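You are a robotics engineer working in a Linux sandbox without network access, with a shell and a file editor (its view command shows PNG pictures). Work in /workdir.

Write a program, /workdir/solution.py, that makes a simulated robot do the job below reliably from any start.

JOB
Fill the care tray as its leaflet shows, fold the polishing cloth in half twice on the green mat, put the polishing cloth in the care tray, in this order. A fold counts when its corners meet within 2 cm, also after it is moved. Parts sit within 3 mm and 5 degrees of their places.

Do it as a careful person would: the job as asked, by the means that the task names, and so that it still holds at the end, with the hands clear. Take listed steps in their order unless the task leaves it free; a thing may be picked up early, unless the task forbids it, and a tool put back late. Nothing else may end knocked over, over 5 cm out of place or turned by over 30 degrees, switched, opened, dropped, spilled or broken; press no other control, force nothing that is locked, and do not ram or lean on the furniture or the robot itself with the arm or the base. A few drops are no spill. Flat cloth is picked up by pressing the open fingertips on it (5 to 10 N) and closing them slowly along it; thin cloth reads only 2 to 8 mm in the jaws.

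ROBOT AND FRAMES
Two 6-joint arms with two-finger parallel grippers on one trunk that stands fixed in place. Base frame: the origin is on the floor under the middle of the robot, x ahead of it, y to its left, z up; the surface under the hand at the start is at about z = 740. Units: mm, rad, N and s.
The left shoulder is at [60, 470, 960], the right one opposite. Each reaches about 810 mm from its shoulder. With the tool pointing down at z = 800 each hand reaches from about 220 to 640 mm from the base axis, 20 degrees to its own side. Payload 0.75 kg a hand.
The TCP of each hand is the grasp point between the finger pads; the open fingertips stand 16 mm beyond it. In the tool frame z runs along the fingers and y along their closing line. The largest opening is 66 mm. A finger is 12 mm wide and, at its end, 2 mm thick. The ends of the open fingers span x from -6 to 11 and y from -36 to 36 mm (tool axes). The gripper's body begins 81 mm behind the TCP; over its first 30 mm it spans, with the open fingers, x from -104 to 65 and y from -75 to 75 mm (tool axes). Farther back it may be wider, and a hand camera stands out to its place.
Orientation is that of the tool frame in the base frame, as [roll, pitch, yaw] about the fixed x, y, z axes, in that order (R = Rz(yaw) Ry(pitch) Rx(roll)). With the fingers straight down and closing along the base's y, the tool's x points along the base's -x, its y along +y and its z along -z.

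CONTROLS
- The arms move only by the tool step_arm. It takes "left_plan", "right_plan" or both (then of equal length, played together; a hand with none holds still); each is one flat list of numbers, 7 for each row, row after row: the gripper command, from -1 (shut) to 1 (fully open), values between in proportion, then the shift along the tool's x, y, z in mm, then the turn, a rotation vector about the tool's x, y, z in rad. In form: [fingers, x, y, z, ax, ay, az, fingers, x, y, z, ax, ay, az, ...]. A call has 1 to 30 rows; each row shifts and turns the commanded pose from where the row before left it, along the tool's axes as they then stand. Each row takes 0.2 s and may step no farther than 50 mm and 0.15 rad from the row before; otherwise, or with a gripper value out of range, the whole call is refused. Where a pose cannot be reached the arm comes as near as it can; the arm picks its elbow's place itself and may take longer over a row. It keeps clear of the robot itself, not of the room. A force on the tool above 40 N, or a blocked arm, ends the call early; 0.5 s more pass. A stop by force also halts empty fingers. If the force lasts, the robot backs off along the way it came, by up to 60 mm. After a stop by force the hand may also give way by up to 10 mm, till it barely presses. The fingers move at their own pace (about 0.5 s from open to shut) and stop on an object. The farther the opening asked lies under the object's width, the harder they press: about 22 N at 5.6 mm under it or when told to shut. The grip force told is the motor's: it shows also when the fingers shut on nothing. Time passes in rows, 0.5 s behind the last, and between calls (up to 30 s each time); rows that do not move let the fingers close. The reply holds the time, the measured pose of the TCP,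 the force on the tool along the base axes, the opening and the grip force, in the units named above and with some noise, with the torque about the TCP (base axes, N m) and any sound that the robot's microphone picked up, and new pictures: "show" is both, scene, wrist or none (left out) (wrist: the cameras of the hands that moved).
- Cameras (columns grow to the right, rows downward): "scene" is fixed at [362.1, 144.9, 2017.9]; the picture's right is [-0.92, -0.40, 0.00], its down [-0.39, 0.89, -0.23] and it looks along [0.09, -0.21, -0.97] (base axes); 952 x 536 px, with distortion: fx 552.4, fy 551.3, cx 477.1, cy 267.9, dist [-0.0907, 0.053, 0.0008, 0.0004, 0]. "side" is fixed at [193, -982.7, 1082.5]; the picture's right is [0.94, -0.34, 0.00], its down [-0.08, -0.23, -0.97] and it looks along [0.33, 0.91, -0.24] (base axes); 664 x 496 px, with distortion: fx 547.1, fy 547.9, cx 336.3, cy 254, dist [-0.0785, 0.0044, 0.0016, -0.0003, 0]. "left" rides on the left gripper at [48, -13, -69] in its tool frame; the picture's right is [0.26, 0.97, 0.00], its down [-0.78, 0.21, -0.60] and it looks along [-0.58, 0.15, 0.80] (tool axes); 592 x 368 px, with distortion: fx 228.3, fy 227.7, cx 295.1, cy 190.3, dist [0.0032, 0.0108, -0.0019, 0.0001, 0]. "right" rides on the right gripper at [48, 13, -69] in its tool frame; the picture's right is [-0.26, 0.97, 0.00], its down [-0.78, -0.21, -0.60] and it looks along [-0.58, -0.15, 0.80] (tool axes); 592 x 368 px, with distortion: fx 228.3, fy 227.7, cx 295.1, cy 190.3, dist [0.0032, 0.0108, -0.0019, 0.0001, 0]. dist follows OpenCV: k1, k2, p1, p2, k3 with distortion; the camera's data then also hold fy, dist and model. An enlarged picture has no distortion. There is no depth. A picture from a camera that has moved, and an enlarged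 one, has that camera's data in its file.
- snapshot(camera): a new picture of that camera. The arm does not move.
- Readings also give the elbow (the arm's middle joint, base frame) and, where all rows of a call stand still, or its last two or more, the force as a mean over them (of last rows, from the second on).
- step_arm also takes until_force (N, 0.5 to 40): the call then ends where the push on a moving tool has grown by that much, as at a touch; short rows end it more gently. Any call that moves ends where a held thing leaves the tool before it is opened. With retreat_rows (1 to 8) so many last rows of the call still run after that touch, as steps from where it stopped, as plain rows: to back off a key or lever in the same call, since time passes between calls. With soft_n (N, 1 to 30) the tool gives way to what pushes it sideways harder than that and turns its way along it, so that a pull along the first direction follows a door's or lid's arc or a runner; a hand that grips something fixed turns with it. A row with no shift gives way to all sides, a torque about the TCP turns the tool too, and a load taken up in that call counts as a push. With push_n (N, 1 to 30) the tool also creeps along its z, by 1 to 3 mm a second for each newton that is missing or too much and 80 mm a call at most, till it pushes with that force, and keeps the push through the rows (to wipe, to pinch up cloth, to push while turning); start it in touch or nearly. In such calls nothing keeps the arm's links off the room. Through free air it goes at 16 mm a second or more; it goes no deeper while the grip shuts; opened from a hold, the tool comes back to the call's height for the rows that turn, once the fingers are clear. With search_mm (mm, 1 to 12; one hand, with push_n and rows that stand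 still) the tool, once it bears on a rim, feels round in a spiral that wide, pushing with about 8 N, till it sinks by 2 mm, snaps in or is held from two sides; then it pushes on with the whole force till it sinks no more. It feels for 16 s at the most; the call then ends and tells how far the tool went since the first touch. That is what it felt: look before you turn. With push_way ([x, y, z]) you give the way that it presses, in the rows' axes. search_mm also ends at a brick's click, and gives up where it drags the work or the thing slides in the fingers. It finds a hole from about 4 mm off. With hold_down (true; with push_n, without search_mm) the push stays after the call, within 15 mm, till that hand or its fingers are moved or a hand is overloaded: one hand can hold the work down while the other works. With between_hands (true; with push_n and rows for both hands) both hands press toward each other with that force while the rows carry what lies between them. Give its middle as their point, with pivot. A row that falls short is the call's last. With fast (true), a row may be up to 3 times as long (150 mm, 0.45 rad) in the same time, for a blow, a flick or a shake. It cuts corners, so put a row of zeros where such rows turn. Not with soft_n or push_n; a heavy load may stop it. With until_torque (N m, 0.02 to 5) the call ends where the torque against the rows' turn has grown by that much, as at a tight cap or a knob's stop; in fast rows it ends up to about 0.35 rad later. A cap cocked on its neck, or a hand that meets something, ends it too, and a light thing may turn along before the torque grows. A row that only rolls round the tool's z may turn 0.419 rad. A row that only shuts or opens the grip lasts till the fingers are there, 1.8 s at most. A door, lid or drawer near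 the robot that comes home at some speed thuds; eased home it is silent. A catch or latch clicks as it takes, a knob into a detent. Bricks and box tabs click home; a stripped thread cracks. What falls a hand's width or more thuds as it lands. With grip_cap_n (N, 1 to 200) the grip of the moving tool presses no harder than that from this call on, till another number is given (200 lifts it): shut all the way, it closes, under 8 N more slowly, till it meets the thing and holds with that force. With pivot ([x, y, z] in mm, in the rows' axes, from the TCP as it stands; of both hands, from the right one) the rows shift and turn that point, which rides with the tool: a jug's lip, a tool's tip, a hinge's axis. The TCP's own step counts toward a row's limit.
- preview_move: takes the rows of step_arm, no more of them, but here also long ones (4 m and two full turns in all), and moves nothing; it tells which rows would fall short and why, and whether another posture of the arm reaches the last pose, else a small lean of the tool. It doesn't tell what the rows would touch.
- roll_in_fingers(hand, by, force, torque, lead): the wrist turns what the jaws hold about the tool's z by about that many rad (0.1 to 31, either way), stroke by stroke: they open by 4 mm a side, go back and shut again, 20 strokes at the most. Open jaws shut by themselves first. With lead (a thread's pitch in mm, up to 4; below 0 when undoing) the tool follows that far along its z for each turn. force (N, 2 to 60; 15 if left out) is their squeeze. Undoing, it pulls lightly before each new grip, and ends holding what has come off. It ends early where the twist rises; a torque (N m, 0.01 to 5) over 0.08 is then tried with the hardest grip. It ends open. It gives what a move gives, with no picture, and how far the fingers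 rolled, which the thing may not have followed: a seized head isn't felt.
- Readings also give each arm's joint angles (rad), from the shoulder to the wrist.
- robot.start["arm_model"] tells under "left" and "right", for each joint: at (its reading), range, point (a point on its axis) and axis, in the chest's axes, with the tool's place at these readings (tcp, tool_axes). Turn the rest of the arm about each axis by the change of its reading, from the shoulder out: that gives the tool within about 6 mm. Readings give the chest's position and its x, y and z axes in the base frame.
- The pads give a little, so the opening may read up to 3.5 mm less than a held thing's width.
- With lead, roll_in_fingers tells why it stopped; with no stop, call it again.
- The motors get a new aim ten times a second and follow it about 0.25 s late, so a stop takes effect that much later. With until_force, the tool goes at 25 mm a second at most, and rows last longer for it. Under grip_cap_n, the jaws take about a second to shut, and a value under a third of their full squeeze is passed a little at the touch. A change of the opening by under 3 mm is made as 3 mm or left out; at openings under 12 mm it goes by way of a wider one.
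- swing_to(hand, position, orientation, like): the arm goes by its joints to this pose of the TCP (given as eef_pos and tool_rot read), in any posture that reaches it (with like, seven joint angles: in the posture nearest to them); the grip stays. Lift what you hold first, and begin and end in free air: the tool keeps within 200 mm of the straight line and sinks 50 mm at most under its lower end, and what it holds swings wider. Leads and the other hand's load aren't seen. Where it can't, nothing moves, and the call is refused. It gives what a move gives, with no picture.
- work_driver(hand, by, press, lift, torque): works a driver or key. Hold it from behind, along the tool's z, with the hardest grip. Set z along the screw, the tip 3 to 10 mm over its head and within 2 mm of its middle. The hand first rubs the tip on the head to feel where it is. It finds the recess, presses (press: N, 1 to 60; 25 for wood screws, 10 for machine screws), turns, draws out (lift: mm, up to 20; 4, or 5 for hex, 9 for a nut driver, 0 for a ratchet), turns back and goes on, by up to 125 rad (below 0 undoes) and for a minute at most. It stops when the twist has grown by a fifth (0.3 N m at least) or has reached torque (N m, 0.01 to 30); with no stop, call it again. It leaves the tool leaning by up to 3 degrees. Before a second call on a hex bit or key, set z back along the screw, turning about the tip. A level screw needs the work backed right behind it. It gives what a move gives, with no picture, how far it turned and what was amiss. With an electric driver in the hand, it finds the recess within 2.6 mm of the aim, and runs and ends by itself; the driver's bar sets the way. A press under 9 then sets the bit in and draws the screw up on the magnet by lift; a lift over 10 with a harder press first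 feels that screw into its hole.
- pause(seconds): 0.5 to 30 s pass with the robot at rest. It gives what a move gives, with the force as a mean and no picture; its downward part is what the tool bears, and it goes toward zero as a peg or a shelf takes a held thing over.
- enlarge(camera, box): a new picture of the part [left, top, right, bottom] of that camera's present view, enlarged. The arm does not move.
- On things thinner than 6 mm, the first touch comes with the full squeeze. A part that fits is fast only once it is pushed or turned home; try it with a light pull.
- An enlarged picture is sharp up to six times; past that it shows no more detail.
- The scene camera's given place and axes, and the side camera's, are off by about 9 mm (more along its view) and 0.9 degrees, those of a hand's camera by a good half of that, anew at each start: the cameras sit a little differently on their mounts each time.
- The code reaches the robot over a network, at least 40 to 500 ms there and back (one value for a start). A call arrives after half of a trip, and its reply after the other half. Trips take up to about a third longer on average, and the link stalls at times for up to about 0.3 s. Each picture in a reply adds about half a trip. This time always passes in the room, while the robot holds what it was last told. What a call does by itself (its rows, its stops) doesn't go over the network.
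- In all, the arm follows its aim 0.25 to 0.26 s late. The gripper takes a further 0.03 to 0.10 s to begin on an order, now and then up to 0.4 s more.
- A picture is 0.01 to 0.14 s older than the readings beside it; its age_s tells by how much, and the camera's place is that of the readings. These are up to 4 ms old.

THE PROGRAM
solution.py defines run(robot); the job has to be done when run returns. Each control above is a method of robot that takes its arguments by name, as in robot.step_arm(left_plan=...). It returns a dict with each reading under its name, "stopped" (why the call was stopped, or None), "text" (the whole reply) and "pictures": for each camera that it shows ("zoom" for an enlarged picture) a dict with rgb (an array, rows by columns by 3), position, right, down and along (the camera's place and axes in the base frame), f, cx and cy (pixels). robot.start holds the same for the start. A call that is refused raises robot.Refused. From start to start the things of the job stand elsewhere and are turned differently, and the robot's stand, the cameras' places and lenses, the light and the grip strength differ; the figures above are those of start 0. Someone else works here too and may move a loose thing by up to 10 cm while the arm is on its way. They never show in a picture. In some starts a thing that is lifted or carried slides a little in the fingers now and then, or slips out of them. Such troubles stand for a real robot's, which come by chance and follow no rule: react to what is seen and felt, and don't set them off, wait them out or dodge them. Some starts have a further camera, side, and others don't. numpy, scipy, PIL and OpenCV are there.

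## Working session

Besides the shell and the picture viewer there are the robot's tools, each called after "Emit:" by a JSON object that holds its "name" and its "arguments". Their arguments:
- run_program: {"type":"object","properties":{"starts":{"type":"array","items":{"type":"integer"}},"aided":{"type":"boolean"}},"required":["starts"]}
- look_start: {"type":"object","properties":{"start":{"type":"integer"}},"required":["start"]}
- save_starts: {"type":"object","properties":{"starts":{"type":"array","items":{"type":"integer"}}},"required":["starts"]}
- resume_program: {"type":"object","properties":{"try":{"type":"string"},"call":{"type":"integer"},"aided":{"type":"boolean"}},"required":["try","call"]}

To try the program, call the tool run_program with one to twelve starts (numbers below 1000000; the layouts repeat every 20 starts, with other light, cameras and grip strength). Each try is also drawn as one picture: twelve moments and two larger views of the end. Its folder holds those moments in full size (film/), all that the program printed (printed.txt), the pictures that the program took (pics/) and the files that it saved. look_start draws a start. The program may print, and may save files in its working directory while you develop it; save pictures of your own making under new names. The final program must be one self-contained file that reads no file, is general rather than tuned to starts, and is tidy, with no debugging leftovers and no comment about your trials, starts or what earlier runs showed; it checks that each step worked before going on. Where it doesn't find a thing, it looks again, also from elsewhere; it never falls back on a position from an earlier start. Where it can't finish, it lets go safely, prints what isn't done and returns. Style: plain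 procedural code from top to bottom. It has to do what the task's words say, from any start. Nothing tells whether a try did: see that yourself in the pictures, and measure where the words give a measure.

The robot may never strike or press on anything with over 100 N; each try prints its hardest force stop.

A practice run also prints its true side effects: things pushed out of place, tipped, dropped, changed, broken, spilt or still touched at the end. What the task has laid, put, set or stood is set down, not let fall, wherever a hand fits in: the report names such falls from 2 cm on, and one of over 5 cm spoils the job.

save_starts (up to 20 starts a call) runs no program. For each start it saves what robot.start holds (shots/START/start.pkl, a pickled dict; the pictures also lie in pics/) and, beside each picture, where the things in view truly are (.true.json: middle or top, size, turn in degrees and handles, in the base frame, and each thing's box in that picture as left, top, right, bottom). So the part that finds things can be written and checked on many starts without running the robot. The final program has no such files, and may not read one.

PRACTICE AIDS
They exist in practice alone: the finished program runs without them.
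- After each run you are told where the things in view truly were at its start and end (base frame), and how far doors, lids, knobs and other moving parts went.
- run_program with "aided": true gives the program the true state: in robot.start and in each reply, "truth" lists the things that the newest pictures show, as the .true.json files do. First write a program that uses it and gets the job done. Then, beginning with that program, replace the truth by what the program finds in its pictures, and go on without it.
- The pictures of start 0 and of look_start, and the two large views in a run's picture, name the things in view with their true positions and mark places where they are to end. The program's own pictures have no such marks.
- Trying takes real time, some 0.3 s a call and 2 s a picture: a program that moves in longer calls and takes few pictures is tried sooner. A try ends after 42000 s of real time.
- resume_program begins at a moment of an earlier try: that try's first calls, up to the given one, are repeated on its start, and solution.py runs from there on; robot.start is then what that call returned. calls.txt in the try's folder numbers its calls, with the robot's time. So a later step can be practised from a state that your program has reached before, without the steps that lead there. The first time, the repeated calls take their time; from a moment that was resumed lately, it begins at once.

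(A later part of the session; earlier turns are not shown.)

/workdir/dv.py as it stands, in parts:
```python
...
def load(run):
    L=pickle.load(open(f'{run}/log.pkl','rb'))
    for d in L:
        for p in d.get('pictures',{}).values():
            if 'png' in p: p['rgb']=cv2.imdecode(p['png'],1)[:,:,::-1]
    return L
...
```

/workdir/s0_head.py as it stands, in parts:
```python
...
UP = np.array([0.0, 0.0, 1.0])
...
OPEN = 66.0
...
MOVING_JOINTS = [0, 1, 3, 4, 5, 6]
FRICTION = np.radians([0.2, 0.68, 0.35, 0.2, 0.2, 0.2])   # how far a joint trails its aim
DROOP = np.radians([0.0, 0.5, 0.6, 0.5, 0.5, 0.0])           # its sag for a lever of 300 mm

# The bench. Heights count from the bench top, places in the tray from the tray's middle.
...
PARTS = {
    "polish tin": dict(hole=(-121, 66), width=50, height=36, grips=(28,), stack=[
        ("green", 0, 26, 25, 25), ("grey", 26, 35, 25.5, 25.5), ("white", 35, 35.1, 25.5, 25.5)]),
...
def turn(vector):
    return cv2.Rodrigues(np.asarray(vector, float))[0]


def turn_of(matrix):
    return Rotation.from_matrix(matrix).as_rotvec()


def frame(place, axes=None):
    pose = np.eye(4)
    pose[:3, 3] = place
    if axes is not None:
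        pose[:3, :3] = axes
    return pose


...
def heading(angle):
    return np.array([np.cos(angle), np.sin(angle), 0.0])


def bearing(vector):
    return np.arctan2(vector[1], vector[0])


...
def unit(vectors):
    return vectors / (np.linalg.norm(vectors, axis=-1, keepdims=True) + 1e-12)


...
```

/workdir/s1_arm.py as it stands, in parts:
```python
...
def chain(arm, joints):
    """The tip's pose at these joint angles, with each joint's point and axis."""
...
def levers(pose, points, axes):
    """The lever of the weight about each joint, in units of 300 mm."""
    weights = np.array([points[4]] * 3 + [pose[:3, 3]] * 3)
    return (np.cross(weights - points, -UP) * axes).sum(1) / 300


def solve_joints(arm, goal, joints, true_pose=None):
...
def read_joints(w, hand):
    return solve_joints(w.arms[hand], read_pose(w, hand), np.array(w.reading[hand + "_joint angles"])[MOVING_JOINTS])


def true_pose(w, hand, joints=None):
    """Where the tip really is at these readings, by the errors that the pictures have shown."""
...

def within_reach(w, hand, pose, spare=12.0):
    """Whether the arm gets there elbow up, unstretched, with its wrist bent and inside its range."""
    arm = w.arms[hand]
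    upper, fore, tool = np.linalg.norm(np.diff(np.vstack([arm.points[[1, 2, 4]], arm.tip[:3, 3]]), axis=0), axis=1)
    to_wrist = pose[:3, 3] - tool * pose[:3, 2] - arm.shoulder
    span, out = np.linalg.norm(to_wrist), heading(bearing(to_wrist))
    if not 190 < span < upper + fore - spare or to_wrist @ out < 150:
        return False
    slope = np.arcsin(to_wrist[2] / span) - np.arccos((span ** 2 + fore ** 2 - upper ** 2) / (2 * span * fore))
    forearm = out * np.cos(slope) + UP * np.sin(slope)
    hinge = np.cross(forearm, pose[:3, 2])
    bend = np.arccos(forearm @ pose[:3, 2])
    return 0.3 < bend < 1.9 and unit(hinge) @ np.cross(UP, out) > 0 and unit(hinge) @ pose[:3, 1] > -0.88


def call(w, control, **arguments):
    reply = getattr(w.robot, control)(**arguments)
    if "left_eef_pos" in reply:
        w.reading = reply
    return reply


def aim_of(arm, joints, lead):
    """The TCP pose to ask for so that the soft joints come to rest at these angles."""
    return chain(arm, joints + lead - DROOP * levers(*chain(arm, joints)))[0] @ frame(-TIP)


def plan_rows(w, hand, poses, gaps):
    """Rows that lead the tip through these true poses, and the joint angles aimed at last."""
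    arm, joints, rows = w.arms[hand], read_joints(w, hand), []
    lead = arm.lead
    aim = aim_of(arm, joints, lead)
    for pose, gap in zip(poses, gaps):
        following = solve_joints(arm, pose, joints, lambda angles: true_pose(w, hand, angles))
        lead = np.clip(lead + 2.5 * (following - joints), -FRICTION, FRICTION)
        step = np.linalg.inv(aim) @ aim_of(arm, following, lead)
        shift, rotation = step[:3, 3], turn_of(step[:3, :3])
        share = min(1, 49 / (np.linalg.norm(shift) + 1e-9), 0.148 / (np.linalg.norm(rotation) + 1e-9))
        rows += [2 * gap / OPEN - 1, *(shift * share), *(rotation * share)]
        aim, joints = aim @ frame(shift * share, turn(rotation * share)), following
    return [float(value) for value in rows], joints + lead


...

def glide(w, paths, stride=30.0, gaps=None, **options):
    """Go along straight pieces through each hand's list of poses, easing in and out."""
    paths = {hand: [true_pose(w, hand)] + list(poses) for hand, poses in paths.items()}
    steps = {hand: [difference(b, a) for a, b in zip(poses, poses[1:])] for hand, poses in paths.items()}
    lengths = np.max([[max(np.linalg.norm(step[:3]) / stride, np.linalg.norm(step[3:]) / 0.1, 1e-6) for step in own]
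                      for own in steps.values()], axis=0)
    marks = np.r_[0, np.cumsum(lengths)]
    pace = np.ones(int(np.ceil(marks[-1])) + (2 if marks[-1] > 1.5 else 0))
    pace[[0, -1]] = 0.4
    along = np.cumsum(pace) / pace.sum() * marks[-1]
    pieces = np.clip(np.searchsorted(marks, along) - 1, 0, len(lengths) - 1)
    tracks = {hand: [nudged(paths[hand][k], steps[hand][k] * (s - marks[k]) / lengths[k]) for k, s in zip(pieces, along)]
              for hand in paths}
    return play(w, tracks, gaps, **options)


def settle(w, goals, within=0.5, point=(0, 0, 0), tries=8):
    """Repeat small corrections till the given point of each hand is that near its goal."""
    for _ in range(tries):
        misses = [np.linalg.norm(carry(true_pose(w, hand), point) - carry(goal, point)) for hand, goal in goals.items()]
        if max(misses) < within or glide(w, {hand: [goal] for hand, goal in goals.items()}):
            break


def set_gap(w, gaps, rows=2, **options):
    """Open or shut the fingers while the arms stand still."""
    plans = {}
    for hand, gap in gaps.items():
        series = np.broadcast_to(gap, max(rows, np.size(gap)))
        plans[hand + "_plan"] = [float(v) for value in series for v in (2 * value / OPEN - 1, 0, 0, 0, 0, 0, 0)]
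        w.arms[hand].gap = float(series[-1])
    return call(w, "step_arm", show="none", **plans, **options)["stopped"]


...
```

```bash
cd /workdir && cat cx.py c8.py c10.py c11.py dd.py d10.py d11.py last.sh build.sh; cat runs/026_start12/printed.txt
```

```text
def pinch(w, hand, spot, axes, opening, force=6):
    go_high(w, hand, frame(spot + UP * 25, axes), 130)
    set_gap(w, {hand: opening})
    glide(w, {hand: [frame(spot + UP * 8, axes)]}, 10)
    print(bool(glide(w, {hand: [frame(spot - UP * 10, axes)]}, 3, until_force=3)), _state(w, [hand]))
    gaps = np.r_[[opening] * 5, np.arange(opening - 3.5, 0, -3.5), 0, 0, 0]
    print(set_gap(w, {hand: gaps}, push_n=force, push_way=[float(v) for v in -axes[2]]), _state(w, [hand]))

def sweep(w, hand, edge, inward, depth, thick, yaw, lean=0.0, outside=8.0, force=6):
    """pin at depth inside the edge, sweep the outer finger in"""
    G = depth + outside
    base = hand_axes(yaw, lean); axis = np.cross(inward, UP)
    def pose(g, lift=0.0):
        tilt = np.arcsin(min(0.3, thick / max(g, 1)))
        R = turn(axis * tilt)
        pin = np.r_[(edge + inward * depth)[:2], bench_z(w) + MAT_TOP + thick + lift]
        return frame(pin - R @ inward * g / 2, R @ base)
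    go_high(w, hand, pose(G, 30), 130); set_gap(w, {hand: G})
    glide(w, {hand: [pose(G, 12)]}, 10)
    print(bool(glide(w, {hand: [pose(G, -10)]}, 3, until_force=3)), _state(w, [hand]))
    dz = true_pose(w, hand)[2, 3] - pose(G)[2, 3]
    gaps = np.r_[[G] * 4, np.arange(G - 3.5, 0, -3.5), 0, 0, 0]
    print(play(w, {hand: [pose(max(g, 6), dz) for g in gaps]}, {hand: gaps}, push_n=force, push_way=[float(v) for v in -base[2]]), _state(w, [hand]))
    return base

def fold1(w, C, G=56, off=2):
    NL, NR, FR, FL = C
    inset, grips = 22, {}
    mids = {'left': (NL + FL) / 2, 'right': (NR + FR) / 2}
    across = unit(mids['left'] - mids['right']); ahead = np.cross(across, UP)
    for hand in HANDS:
        spot = mids[hand] - SIDE[hand] * across * inset + ahead * off
        axes = hand_axes(bearing(-SIDE[hand] * across), np.radians(20))
        pinch(w, hand, spot, axes, G, 7)
        grips[hand] = true_pose(w, hand)
    half = np.linalg.norm(grips['left'][:3, 3] - grips['right'][:3, 3]) / 2 + 8
    def pose(h, x, z, tilt, y=-15):
        return frame(carry(mat_pose(w), (x, y + SIDE[h] * half, z)), turn([0, -np.radians(tilt), 0]) @ hand_axes(-SIDE[h] * np.pi / 2, np.radians(20)))
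    glide(w, {h: [shifted(grips[h], UP * 90), pose(h, 20, 160, 0)] for h in HANDS}, 15); call(w, 'pause', seconds=0.5)
    r = _snap(w, 'side', carry(mat_pose(w), oblong((0, -100, 100), (120, 100), 2)[:, 0]))
    C = _mine(w, r, _truth(r)['polishing cloth']['own_corners'])
    print('hang', [(true_pose(w, h)[2, 3] - C[k, 2]).round() for h, k in (('left', 0), ('left', 3), ('right', 1), ('right', 2))])
    _save(w, 'hang')
    glide(w, {h: [pose(h, 0, 125, 10), pose(h, -60, 75, 30), pose(h, -110, 30, 40), pose(h, -140, 12, 40)] for h in HANDS}, 12)
    _side(w)
    set_gap(w, {h: np.linspace(8, 44, 4) for h in HANDS}); _side(w)
    glide(w, {h: [pose(h, -160, 60, 40), pose(h, -160, 150, 0)] for h in HANDS}, 15)
    glide(w, {h: [park_pose(w, h)] for h in HANDS})
    _side(w); return _corners(w, 'fold1')

def run(robot):
    w = _load(robot, '009_start12', 'survey')
    C = np.array([[329, 104, 743], [344, -174, 743], [630, -144, 743], [617, 112, 743.]])
    fold1(w, C); _save(w, 'fold1')

def carry_test(w, edge, inward, depth=34, thick=8, yaw=np.pi / 2, lean=0.0):
    hand = 'right'
    axes = sweep(w, hand, edge, inward, depth, thick, yaw, lean)
    _snap(w, hand); _corners(w, 'pinched')
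    here = true_pose(w, hand)
    glide(w, {hand: [frame(here[:3, 3] + inward * 30 + UP * 80, axes), frame(here[:3, 3] + inward * 70 + UP * 170, axes)]}, 12); print(_state(w, [hand])); _side(w)
    _corners(w, 'hang'); _save(w, 'hang2')

def run(robot):
    w = _load(robot, '019_start12', 'hang')
    print(np.linalg.norm(true_pose(w, 'left')[:3, 3] - true_pose(w, 'right')[:3, 3]), _state(w))
    def pose(h, x, z, tilt, half, y=-15):
        return frame(carry(mat_pose(w), (x, y + SIDE[h] * half, z)), turn([0, -np.radians(tilt), 0]) @ hand_axes(-SIDE[h] * np.pi / 2, np.radians(20)))
    for half in (119, 123, 127):
        glide(w, {h: [pose(h, 20, 160, 0, half)] for h in HANDS}, 3)
        print(half, np.linalg.norm(true_pose(w, 'left')[:3, 3] - true_pose(w, 'right')[:3, 3]).round(1), _state(w))
    glide(w, {h: [pose(h, 0, 125, 10, half), pose(h, -60, 75, 30, half), pose(h, -110, 30, 40, half), pose(h, -145, 12, 40, half)] for h in HANDS}, 12)
    _side(w)
    glide(w, {h: [pose(h, -145, 12, 40, half - 4)] for h in HANDS}, 12)
    set_gap(w, {h: np.linspace(8, 22, 4) for h in HANDS}); _side(w)
    glide(w, {h: [true_pose(w, h) @ frame([0, 0, -45]), pose(h, -160, 150, 0, half + 30)] for h in HANDS}, 15)
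    glide(w, {h: [park_pose(w, h)] for h in HANDS})
    _side(w); C = _corners(w, 'fold1'); _save(w, 'fold1')
    hand = 'right'
    near = w.hull[np.argsort(w.hull[:, 0])[:2]]; near = near[near[:, 1].argmin()]
    edge = (near + (C[1] + C[2]) / 2) / 2; inward = heading(np.radians(90))
    axes = sweep(w, hand, edge, inward, 28, 3.5, np.radians(0))
    here = true_pose(w, hand); travel = (C[0, 1] + C[3, 1]) / 2 - 17 - here[1, 3]
    for y, z in ((20, 60), (90, 120), (165, 80), (travel, 18)):
        glide(w, {hand: [frame(here[:3, 3] + inward * y + UP * z, hand_axes(np.radians(0), 0, np.radians(y / 10)))]}, 12)
    _corners(w, 'down')
    set_gap(w, {hand: np.linspace(8, 40, 6)})
    glide(w, {hand: [shifted(true_pose(w, hand), UP * 80)]}, 12)
    park(w, hand); _side(w)
    _corners(w, 'end'); _save(w, 'fold2')
    H = w.hull[np.argsort(w.hull[:, 0])[:2]]
    carry_test(w, H.mean(0), heading(0))

def run(robot):
    w = _load(robot, '022_start12', 'hang2'); hand = 'right'
    here = true_pose(w, hand)
    bay = carry(tray_pose(w), (*BAY_MIDDLE, TRAY_FLOOR))
    glide(w, {hand: [frame([bay[0], -120, here[2, 3] + 40], hand_axes(0.7)), frame(bay + [0, -50, 185], hand_axes(0))]}, 20); _side(w); _corners(w, 'over')
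    path = [frame(bay + [0, y, z], hand_axes(0, 0, -np.radians(t))) for y, z, t in ((-52, 125, 10), (0, 80, 25), (40, 38, 35), (62, 14, 35))]
    glide(w, {hand: path[:2]}, 10); _side(w)
    glide(w, {hand: path[2:]}, 10); _side(w); _corners(w, 'down')
    set_gap(w, {hand: np.linspace(10, 26, 5)}); _side(w)
    glide(w, {hand: [true_pose(w, hand) @ frame([0, 0, -50]), frame(bay + [0, 90, 170], hand_axes(0))]}, 12)
    park(w, hand); _side(w)
    _corners(w, 'in bay')
# offline access to recorded runs
from replay import *
import subprocess, copy
from types import SimpleNamespace
subprocess.run('cd /workdir; (cat s[0-8]_*.py; echo "def run(robot): pass"; cat devhook.py) > /tmp/lib.py', shell=True)
S = module('/tmp/lib.py')
STARTS=(1,3,4,5,7,8,13,15,16,18)
def world(run, name):
    w = SimpleNamespace(**pickle.load(open(f'/workdir/runs/{run}/ckpt_{name}.pkl','rb'))); w.log=pickle.load(open(f'/workdir/runs/{run}/log.pkl','rb')); return w
def view_of(w, k):
    name, kw, r = w.log[k]; r = unpack(r); cam = kw['camera']
    if 'left_eef_pos' in r: w.reading = r
    else: w.reading = next(x[2] for x in w.log[k::-1] if 'left_eef_pos' in x[2])
    v = S.make_view(list(r['pictures'].values())[0], cam)
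    if cam != 'scene': v.joints = S.read_joints(w, cam)
    S.place_view(w, v)
    if cam != 'scene':
        for b in S.finger_blocks(w.reading[cam + '_finger_gap']): S.hide(v, S.carry(v.pose @ np.linalg.inv(w.arms[cam].lens), b), int(2 + v.focal[0] / 200))
    return v
def true_parts(w):
    T = {}
    for x in w.log: T.update(S._truth(x[2]))
    w.true_mat = T['green mat_top']['top']; P = {}
    for n, s in S.PARTS.items():
        if n in T:
            p = S._mine(w, {}, T[n]['centre']) - S.UP * s['height'] / 2; p[2] = S.bench_z(w) + (4 if 'pen' in n else 0)
            P[n] = S.frame(p, S.turn(S.UP * (np.radians(T[n]['yaw'] + 90) + w.state[3])))
    P['stand'] = S.frame([*((P['beech pen'] + P['white pen'])[:2, 3] / 2), S.bench_z(w)], S.turn(S.UP * w.state[3]))
    return P
def overlay(w, v, name, pose, size=260, mark=True):
    o = S.visible_outline(w, v, name, pose); px = S.project(v, S.carry(pose, o[:, 0]))
    c = (px.min(0) + px.max(0)) / 2; k = size / (np.ptp(px, axis=0).max() + 24)
    M = np.array([[k, 0, size / 2 - k * c[0]], [0, k, size / 2 - k * c[1]]])
    im = cv2.warpAffine(bgr(v), M, (size, size), flags=cv2.INTER_CUBIC)
    return draw(im, px * k + M[:, 2], (0, 255, 0), 0.8) if mark else im
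OLD=['polish tin','oil bottle','wax brush','beech pen','white pen','beech stick','white stick']

def scatter(P,size=(480,340),lim=2):
    im=np.full((size[1],size[0],3),255,np.uint8); lo,hi=P[:,:2].min(0),P[:,:2].max(0); pad=(hi-lo)*.06+1e-6; lo,hi=lo-pad,hi+pad
    f=lambda x,y:(int((x-lo[0])/(hi[0]-lo[0])*size[0]),int((hi[1]-y)/(hi[1]-lo[1])*size[1]))
    for k in (0,1):
        st=min([s for s in (.1,.2,.5,1,2,5,10,20,50) if (hi[k]-lo[k])/s<10])
        for t in np.arange(np.ceil(lo[k]/st),hi[k]/st)*st:
            a,b=(f(t,lo[1]),f(t,hi[1])) if k==0 else (f(lo[0],t),f(hi[0],t)); cv2.line(im,a,b,(215,215,215)); cv2.putText(im,f'{t:.1f}',(a[0]+1,a[1]-3),0,.38,(0,0,0))
    for x,y,c in P:
        c=np.clip(c/lim,-1,1); cv2.circle(im,f(x,y),2,(int(127-127*c),int(160*(1-abs(c))),int(127+127*c)),-1)
    return im
from dd import *
import sys
run=sys.argv[1]; w=world(*sys.argv[2:4]); L=pickle.load(open(rundir(int(run))+'/log.pkl','rb'))
for k,(n,kw,r) in enumerate(L):
    if n!='step_arm' or not int(sys.argv[4])<=k<=int(sys.argv[5]): continue
    w.reading=r
    for h in S.HANDS:
        if h+'_plan' in kw:
            rows=np.reshape(kw[h+'_plan'],(-1,7)); print(k,h,len(rows),'sum',rows[:,1:4].sum(0),'last',rows[-1,1:4],S.true_pose(w,h)[:3,3],np.degrees(S.read_joints(w,h)),r[h+'_force'],r[h+'_finger_gap'],(r['stopped'] or '')[:40])
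from dd import *
from scipy.optimize import least_squares
def series(run,h,ck='survey'):
    w=world(run,ck); arm=w.arms[h]; w.reading=w.log[0][2]; q0=S.read_joints(w,h)
    T0=S.read_pose(w,h)@S.frame(-S.TIP); rel=np.eye(4); out=[]
    for n,kw,r in w.log[1:]:
        if n!='step_arm' or h+'_plan' not in kw: continue
        if r['stopped']: break
        rels=[rel]
        for row in np.reshape(kw[h+'_plan'],(-1,7)): rel=rel@S.frame(row[1:4],S.turn(row[4:])); rels.append(rel)
        w.reading=r; out.append((rels,S.read_joints(w,h)))
    return arm,T0,q0,out
def analyse(run,h):
    arm,T0,q0,out=series(run,h); lev=np.array([S.levers(*S.chain(arm,q)) for _,q in out]); Q=np.array([q for _,q in out])
    def aims(x,k=-1): return np.array([S.solve_joints(arm,S.nudged(T0,x)@rels[max(k,-len(rels))]@S.frame(S.TIP),q) for rels,q in out])
    x=np.r_[0,0,5.,0,0,0]; A=aims(x); D=np.degrees(A-aims(x,-4)); sg=np.sign(D)*(np.abs(D)>1.0)
    J=np.stack([(aims(x+np.eye(6)[i]*(1 if i<3 else .003))-A) for i in range(6)],-1)
    def res(p):
        lag=np.degrees(A+J@p[:6]-Q)
        return np.r_[((lag-sg*(p[6:12]+p[18:24]*np.abs(lev))+p[12:18]*lev)*np.abs(sg)).ravel()/.1,p[:6]/5,p[12:18]/2,p[18:24]/1]
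    p=least_squares(res,np.zeros(24),loss='soft_l1').x
    return p,np.degrees(A+J@p[:6]-Q),lev,D,res(p)[:-18].reshape(-1,6)*.1
if __name__=='__main__':
    P=[[] for _ in range(6)]
    for s in STARTS:
        for h in S.HANDS:
            p,lag,lev,D,r=analyse(f'024_start{s}',h)
            print(s,h[0],'f0',p[6:12],'f1',p[[19,20,22]],'droop',p[[13,14,15,16]],'rms',r.std(0))
            for j in range(6): P[j]+=list(zip(lev[:,j] if j in(1,2,3,4) else D[:,j],lag[:,j],D[:,j]))
    montage([scatter(np.array(p)) for p in P],3,'v/a.png')
#!/bin/bash
# montage of the last N pictures of the newest run
cd /workdir; d=$(ls -d runs/* | tail -1); python3 - "$d" "${1:-12}" "${2:-3}" <<'PY'
import sys,glob,cv2
from montage import montage
fs=[f for f in sorted(glob.glob(sys.argv[1]+'/pics/*.png'),key=lambda f:int(f.split('/')[-1].split('_')[0])) if '/000_' not in f][-int(sys.argv[2]):]
import numpy as np
ims=[]
for f in fs:
    im=cv2.imread(f); s=min(520/im.shape[1],350/im.shape[0]); ims.append(cv2.resize(im,None,fx=s,fy=s,interpolation=cv2.INTER_AREA))
montage(ims,int(sys.argv[3]),'v/a.png')
PY
#!/bin/bash
cd /workdir; cat s[0-8]_*.py "$@" devhook.py > solution.py; python3 -m py_compile solution.py
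stand 0.68 [506.32 252.85 739.62]
polish tin 0.83 [427.29 239.15 739.6 ]
wax brush 0.76 [486.09 373.49 739.6 ]
oil bottle 0.68 [336.15 224.73 739.6 ]
beech pen 0.65 [506.34 214.44 743.63]
white pen 0.81 [507.16 295.05 743.64]
beech stick 0.71 [672.5  270.88 739.6 ]
white stick 0.81 [704.83 186.18 739.6 ]
polish tin left moved [ 2.21  0.52 -0.03] 0.84 lean 12.0 yaw -30.0
   miss [ 1.54 -0.01  1.83]
   shut l: p[426.7 240.8 759.4] F[ 2.4 -1.5  0.1] gap 49.7 22.9
   hold [-1.13  0.15  0.85] tilt [ 0.22 -0.71 -0.05] 0.86
   down True [ 1.92 -1.31 -1.88] [-0.14  0.23] l: p[379.5  -3.  762.2] F[-2.2  2.5  0.1] gap 49.7 22.6
polish tin right moved [-2.36  1.54 -0.11] 0.89 lean 0.0 yaw 60.0
   miss [ 4.07 -0.55  8.43]
   shut r: p[378.5  -8.4 759. ] F[ 0.   1.1 -0.2] gap 49.0 22.7
Traceback (most recent call last):
  File "solution.py", line 1107, in run
    try: _run(lg)
         ~~~~^^^^
  File "solution.py", line 1080, in run
    seat(w, name); _side(w)
    ~~~~^^^^^^^^^
  File "solution.py", line 1032, in seat
    _, pose, yaw = best_pose(w, hand, upright_holds(w, hand, hole(), yaws), hand_points(w.reading[hand + "_finger_gap"] + 8), name)
    ^^^^^^^^^^^^
TypeError: cannot unpack non-iterable NoneType object
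cpu 2.2
```

View /workdir/start0/pics/000_scene.png

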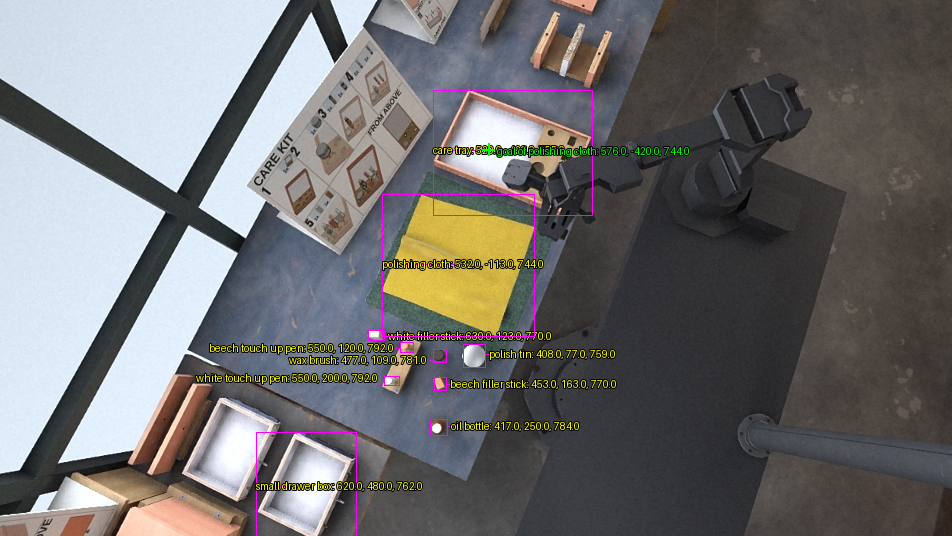

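```bash
cd /workdir && python3 d11.py 2>&1 | cut -c1-190; python3 - <<'E'
import json,glob,numpy as np
for s in range(20):
    t=json.load(open(glob.glob(f'/workdir/shots/{s}/pics/*scene.true.json')[0]))
    t=t if isinstance(t,list) else t.get('things',t)
    c=[x for x in t if 'cloth' in x['name']][0]; m=[x for x in t if 'mat' in x['name']][0]
    print(s,m.get('top'),(np.array(c['own_corners'])[:,:2]-m['top'][:2]).round().astype(int).tolist())
E
```

```text
1 l f0 [ 0.14 -0.14  1.82  0.1   0.2   0.15] f1 [ 0.61 -1.53 -0.57] droop [0.74 0.68 0.67 1.29] rms [0.11 0.17 0.23 0.05 0.2  0.15]
1 r f0 [0.15 0.19 0.65 0.04 0.38 0.2 ] f1 [ 0.34 -0.27  1.36] droop [ 0.59  0.52 -0.22 -0.44] rms [0.06 0.1  0.1  0.08 0.13 0.17]
3 l f0 [0.22 0.09 0.35 0.14 0.36 0.22] f1 [ 0.43  0.16 -0.45] droop [0.67 0.43 0.46 0.72] rms [0.13 0.13 0.19 0.03 0.16 0.19]
3 r f0 [0.23 0.24 0.43 0.16 0.23 0.25] f1 [ 0.39  0.16 -0.84] droop [0.81 0.67 0.11 0.62] rms [0.08 0.16 0.2  0.09 0.15 0.21]
4 l f0 [0.08 0.18 0.45 0.44 0.2  0.15] f1 [0.46 0.1  1.25] droop [ 0.6   0.14  0.79 -0.78] rms [0.1  0.11 0.2  0.13 0.18 0.26]
4 r f0 [0.14 0.1  0.16 0.19 0.21 0.2 ] f1 [ 0.45  0.38 -0.35] droop [ 0.6   0.49 -0.45  0.12] rms [0.07 0.07 0.14 0.04 0.13 0.19]
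5 l f0 [0.17 0.44 2.42 0.2  0.18 0.29] f1 [ 0.2  -2.22  0.09] droop [0.55 0.62 0.1  0.51] rms [0.15 0.24 0.22 0.05 0.15 0.17]
5 r f0 [ 0.13 -0.32  0.27  0.13  0.21  0.21] f1 [0.8  0.13 0.67] droop [ 0.78  0.55 -0.07  0.17] rms [0.25 0.12 0.1  0.05 0.03 0.28]
7 l f0 [ 0.1   0.29  0.15 -0.    0.23  0.05] f1 [0.29 0.35 0.81] droop [0.62 0.57 0.43 0.41] rms [0.2  0.12 0.13 0.05 0.13 0.21]
7 r f0 [0.28 0.15 0.57 0.33 0.23 0.31] f1 [ 0.36 -0.06  0.22] droop [ 0.54  0.34 -0.26  0.17] rms [0.07 0.12 0.12 0.13 0.11 0.22]
8 l f0 [ 0.12 -0.18  0.28  0.03  0.18  0.1 ] f1 [0.66 0.16 0.58] droop [ 0.63  0.72 -0.21 -0.75] rms [0.08 0.19 0.27 0.06 0.14 0.17]
8 r f0 [ 0.09 -0.18  0.63  0.22  0.12  0.1 ] f1 [ 0.65 -0.26  0.61] droop [ 0.57  0.23 -0.78  0.59] rms [0.05 0.12 0.3  0.14 0.17 0.2 ]
13 l f0 [ 0.1  -0.    0.73  0.21  0.25  0.27] f1 [ 0.55 -0.2   0.34] droop [ 0.86  0.62 -0.58 -0.25] rms [0.11 0.17 0.33 0.06 0.2  0.12]
13 r f0 [0.15 0.   0.88 0.12 0.37 0.15] f1 [ 0.44 -0.62 -1.68] droop [0.6  0.82 0.33 0.82] rms [0.13 0.11 0.14 0.06 0.14 0.11]
15 l f0 [ 0.13 -0.24  1.17  0.32  0.2   0.15] f1 [ 0.74 -0.8  -0.09] droop [0.61 0.14 0.28 1.02] rms [0.11 0.14 0.26 0.13 0.21 0.21]
15 r f0 [ 0.02 -0.01  0.67  0.02  0.17  0.11] f1 [ 0.45 -0.33 -0.15] droop [0.56 0.79 0.43 0.9 ] rms [0.08 0.15 0.13 0.04 0.13 0.21]
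16 l f0 [ 0.1  -0.01  1.16  0.26  0.23  0.25] f1 [ 0.52 -0.82  0.51] droop [ 0.55  0.26 -0.8  -1.14] rms [0.13 0.17 0.13 0.11 0.15 0.24]
16 r f0 [ 0.17 -0.07  0.53  0.34  0.16  0.17] f1 [ 0.58 -0.15 -0.36] droop [ 0.5   0.52 -0.64  0.17] rms [0.07 0.18 0.27 0.08 0.16 0.24]
18 l f0 [ 0.08 -0.4   1.01  0.14  0.25  0.04] f1 [ 0.9  -0.61 -0.94] droop [ 0.76  0.4  -0.32  1.66] rms [0.08 0.14 0.22 0.06 0.17 0.21]
18 r f0 [ 0.23  0.08 -0.14  0.19  0.35  0.23] f1 [0.38 0.58 0.25] droop [ 0.46  0.61 -1.07 -1.39] rms [0.12 0.12 0.16 0.04 0.1  0.28]
0 [520.0, -115.0, 742.0] [[-140, 129], [-122, -148], [163, -116], [148, 139]]
1 [470.0, -65.0, 742.0] [[-140, 163], [-122, -114], [163, -82], [148, 173]]
2 [470.0, -15.0, 742.0] [[-149, 108], [-117, -168], [166, -121], [138, 133]]
3 [470.0, 35.0, 742.0] [[-131, 150], [-139, -128], [148, -122], [157, 133]]
4 [470.0, -15.0, 742.0] [[-136, 133], [-135, -145], [152, -130], [152, 126]]
5 [420.0, -15.0, 742.0] [[-137, 148], [-140, -129], [146, -119], [151, 137]]
6 [470.0, -15.0, 742.0] [[-159, 144], [-144, -134], [142, -105], [130, 151]]
7 [420.0, 35.0, 742.0] [[-154, 134], [-121, -141], [162, -93], [133, 161]]
8 [470.0, 85.0, 742.0] [[-143, 129], [-121, -148], [164, -112], [145, 143]]
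9 [470.0, -15.0, 742.0] [[-155, 100], [-119, -176], [163, -125], [132, 129]]
10 [470.0, 35.0, 742.0] [[-132, 161], [-131, -117], [155, -102], [156, 153]]
11 [470.0, -15.0, 742.0] [[-150, 115], [-138, -162], [147, -136], [138, 119]]
12 [470.0, -15.0, 742.0] [[-147, 123], [-130, -154], [156, -122], [141, 133]]
13 [520.0, -15.0, 742.0] [[-145, 111], [-126, -166], [159, -133], [144, 123]]
14 [470.0, 35.0, 742.0] [[-138, 155], [-119, -122], [166, -89], [151, 167]]
15 [520.0, 35.0, 742.0] [[-156, 163], [-133, -114], [151, -76], [131, 179]]
16 [470.0, -15.0, 742.0] [[-160, 109], [-114, -165], [166, -104], [125, 149]]
17 [470.0, -15.0, 742.0] [[-163, 125], [-143, -151], [142, -117], [125, 138]]
18 [470.0, -15.0, 742.0] [[-165, 137], [-124, -138], [157, -82], [121, 172]]
19 [470.0, -15.0, 742.0] [[-140, 122], [-129, -156], [157, -131], [149, 125]]
```

```bash
cd /workdir && python3 - <<'E'
import re
s=open('s0_head.py').read()
s=s.replace('''FRICTION = np.radians([0.2, 0.68, 0.35, 0.2, 0.2, 0.2])   # how far a joint trails its aim
DROOP = np.radians([0.0, 0.5, 0.6, 0.5, 0.5, 0.0])           # its sag for a lever of 300 mm
''','''FRICTION = np.radians([0.14, 0.05, 0.42, 0.18, 0.22, 0.18])     # how far a joint trails its aim,
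LOAD_FRICTION = np.radians([0.0, 0.48, 0.0, 0.0, 0.0, 0.0])     # how much more for a lever of 300 mm,
DROOP = np.radians([0.0, 0.62, 0.53, 0.4, 0.4, 0.0])            # and its sag for that lever
''')
s=s.replace('height=36, grips=(28,)','height=36, grips=(31,)')
open('s0_head.py','w').write(s)
s=open('s1_arm.py').read()
a=s.index('def within_reach'); b=s.index('def call(')
s=s[:a]+'''def reach_to_spare(w, hand, pose):
    """How far the arm is from being stretched out at this pose; -1 if its wrist could not take it."""
    arm = w.arms[hand]
    upper, fore, tool = np.linalg.norm(np.diff(np.vstack([arm.points[[1, 2, 4]], arm.tip[:3, 3]]), axis=0), axis=1)
    to_wrist = pose[:3, 3] - tool * pose[:3, 2] - arm.shoulder
    span, out = np.linalg.norm(to_wrist), heading(bearing(to_wrist))
    if not 190 < span < upper + fore or to_wrist @ out < 150:
        return -1
    slope = np.arcsin(to_wrist[2] / span) - np.arccos((span ** 2 + fore ** 2 - upper ** 2) / (2 * span * fore))
    forearm = out * np.cos(slope) + UP * np.sin(slope)
    hinge, bend = unit(np.cross(forearm, pose[:3, 2])), np.arccos(forearm @ pose[:3, 2])
    fits = 0.3 < bend < 1.9 and hinge @ np.cross(UP, out) > 0 and hinge @ pose[:3, 1] > -0.88
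    return upper + fore - span if fits else -1


def within_reach(w, hand, pose):
    return reach_to_spare(w, hand, pose) > 12


'''+s[b:]
a=s.index('def plan_rows'); b=s.index('def glide')
s=s[:a]+'''def friction(arm, joints):
    return FRICTION + LOAD_FRICTION * np.abs(levers(*chain(arm, joints)))


def joints_for(w, hand, pose, near):
    return solve_joints(w.arms[hand], pose, near, lambda angles: true_pose(w, hand, angles))


def plan_rows(w, hand, poses, gaps):
    """Rows that lead the tip through these true poses, the joints' last aim, and their last run one way."""
    arm, joints, rows = w.arms[hand], read_joints(w, hand), []
    lead, run = arm.lead, np.zeros(6)
    aim = aim_of(arm, joints, lead)
    for pose, gap in zip(poses, gaps):
        following = joints_for(w, hand, pose, joints)
        change, band = following - joints, friction(arm, following)
        lead, run = np.clip(lead + 3 * change, -band, band), np.where(run * change < 0, change, run + change)
        step = np.linalg.inv(aim) @ aim_of(arm, following, lead)
        shift, rotation = step[:3, 3], turn_of(step[:3, :3])
        share = min(1, 49 / (np.linalg.norm(shift) + 1e-9), 0.148 / (np.linalg.norm(rotation) + 1e-9))
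        rows += [2 * gap / OPEN - 1, *(shift * share), *(rotation * share)]
        aim, joints = aim @ frame(shift * share, turn(rotation * share)), following
    return [float(value) for value in rows], joints + lead, run


def play(w, tracks, gaps=None, **options):
    """Move through the poses of each hand's track, one a row. Returns why it stopped, or None."""
    count = len(next(iter(tracks.values())))
    gaps = {hand: np.broadcast_to((gaps or {}).get(hand, w.arms[hand].gap), count) for hand in tracks}
    for rows in np.array_split(np.arange(count), (count + 29) // 30):
        plans = {hand: plan_rows(w, hand, [tracks[hand][row] for row in rows], gaps[hand][rows]) for hand in tracks}
        reply = call(w, "step_arm", show="none", **{hand + "_plan": plans[hand][0] for hand in plans}, **options)
        for hand, (_, aimed, run) in plans.items():
            arm, joints = w.arms[hand], read_joints(w, hand)
            band = friction(arm, joints)
            stuck = np.clip(aimed - joints, -1.5 * band, 1.5 * band)
            arm.lead = np.where(np.abs(run) > 0.7 * band + np.radians(0.3), np.sign(run) * band, stuck)
            arm.gap = float(gaps[hand][rows[-1]])
        if reply["stopped"]:
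            return reply["stopped"]
    return None


'''+s[b:]
a=s.index('def settle'); b=s.index('def set_gap')
s=s[:a]+s[b:]
open('s1_arm.py','w').write(s)
E
grep -n settle s*.py | grep -v solution; python3 - <<'E'
import json,glob
t=json.load(open(glob.glob('/workdir/shots/12/pics/*scene.true.json')[0]))
t=t if isinstance(t,list) else t.get('things',t)
for x in t:
    if any(k in x['name'] for k in ('tin','stick','tray','pen')): print(x)
E
```

```text
s5_parts.py:102:    settle(w, {hand: grip}, 1.5, tries=2)
{'name': 'polish tin', 'centre': [421.0, 244.0, 758.0], 'size': [51.0, 51.0, 36.0], 'yaw': 155.0, 'tilt': 0, 'foot_top_z': [740.0, 776.0], 'box': [350, 336, 377, 361]}
{'name': 'beech touch up pen', 'centre': [500.0, 220.0, 792.0], 'size': [17.0, 17.0, 96.0], 'yaw': -90.0, 'tilt': 0, 'foot_top_z': [744.0, 840.0], 'box': [344, 302, 361, 317]}
{'name': 'white touch up pen', 'centre': [500.0, 300.0, 792.0], 'size': [17.0, 17.0, 96.0], 'yaw': -90.0, 'tilt': 0, 'foot_top_z': [744.0, 840.0], 'box': [310, 322, 329, 335]}
{'name': 'beech filler stick', 'centre': [665.0, 277.0, 770.0], 'size': [24.0, 16.0, 60.0], 'yaw': -81.0, 'tilt': 0, 'foot_top_z': [740.0, 800.0], 'box': [292, 255, 311, 273]}
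{'name': 'white filler stick', 'centre': [698.0, 192.0, 770.0], 'size': [24.0, 16.0, 60.0], 'yaw': -148.0, 'tilt': 0, 'foot_top_z': [740.0, 800.0], 'box': [318, 225, 337, 244]}
{'name': 'care tray', 'top': [526.0, -320.0, 744.0], 'size': [200.0, 206.0], 'yaw': -90.0}
{'name': 'care tray', 'centre': [470.0, -320.0, 755.0], 'size': [212.0, 330.0, 30.0], 'yaw': -90.0, 'tilt': 0, 'foot_top_z': [740.0, 770.0], 'box': [491, 132, 635, 291]}
```

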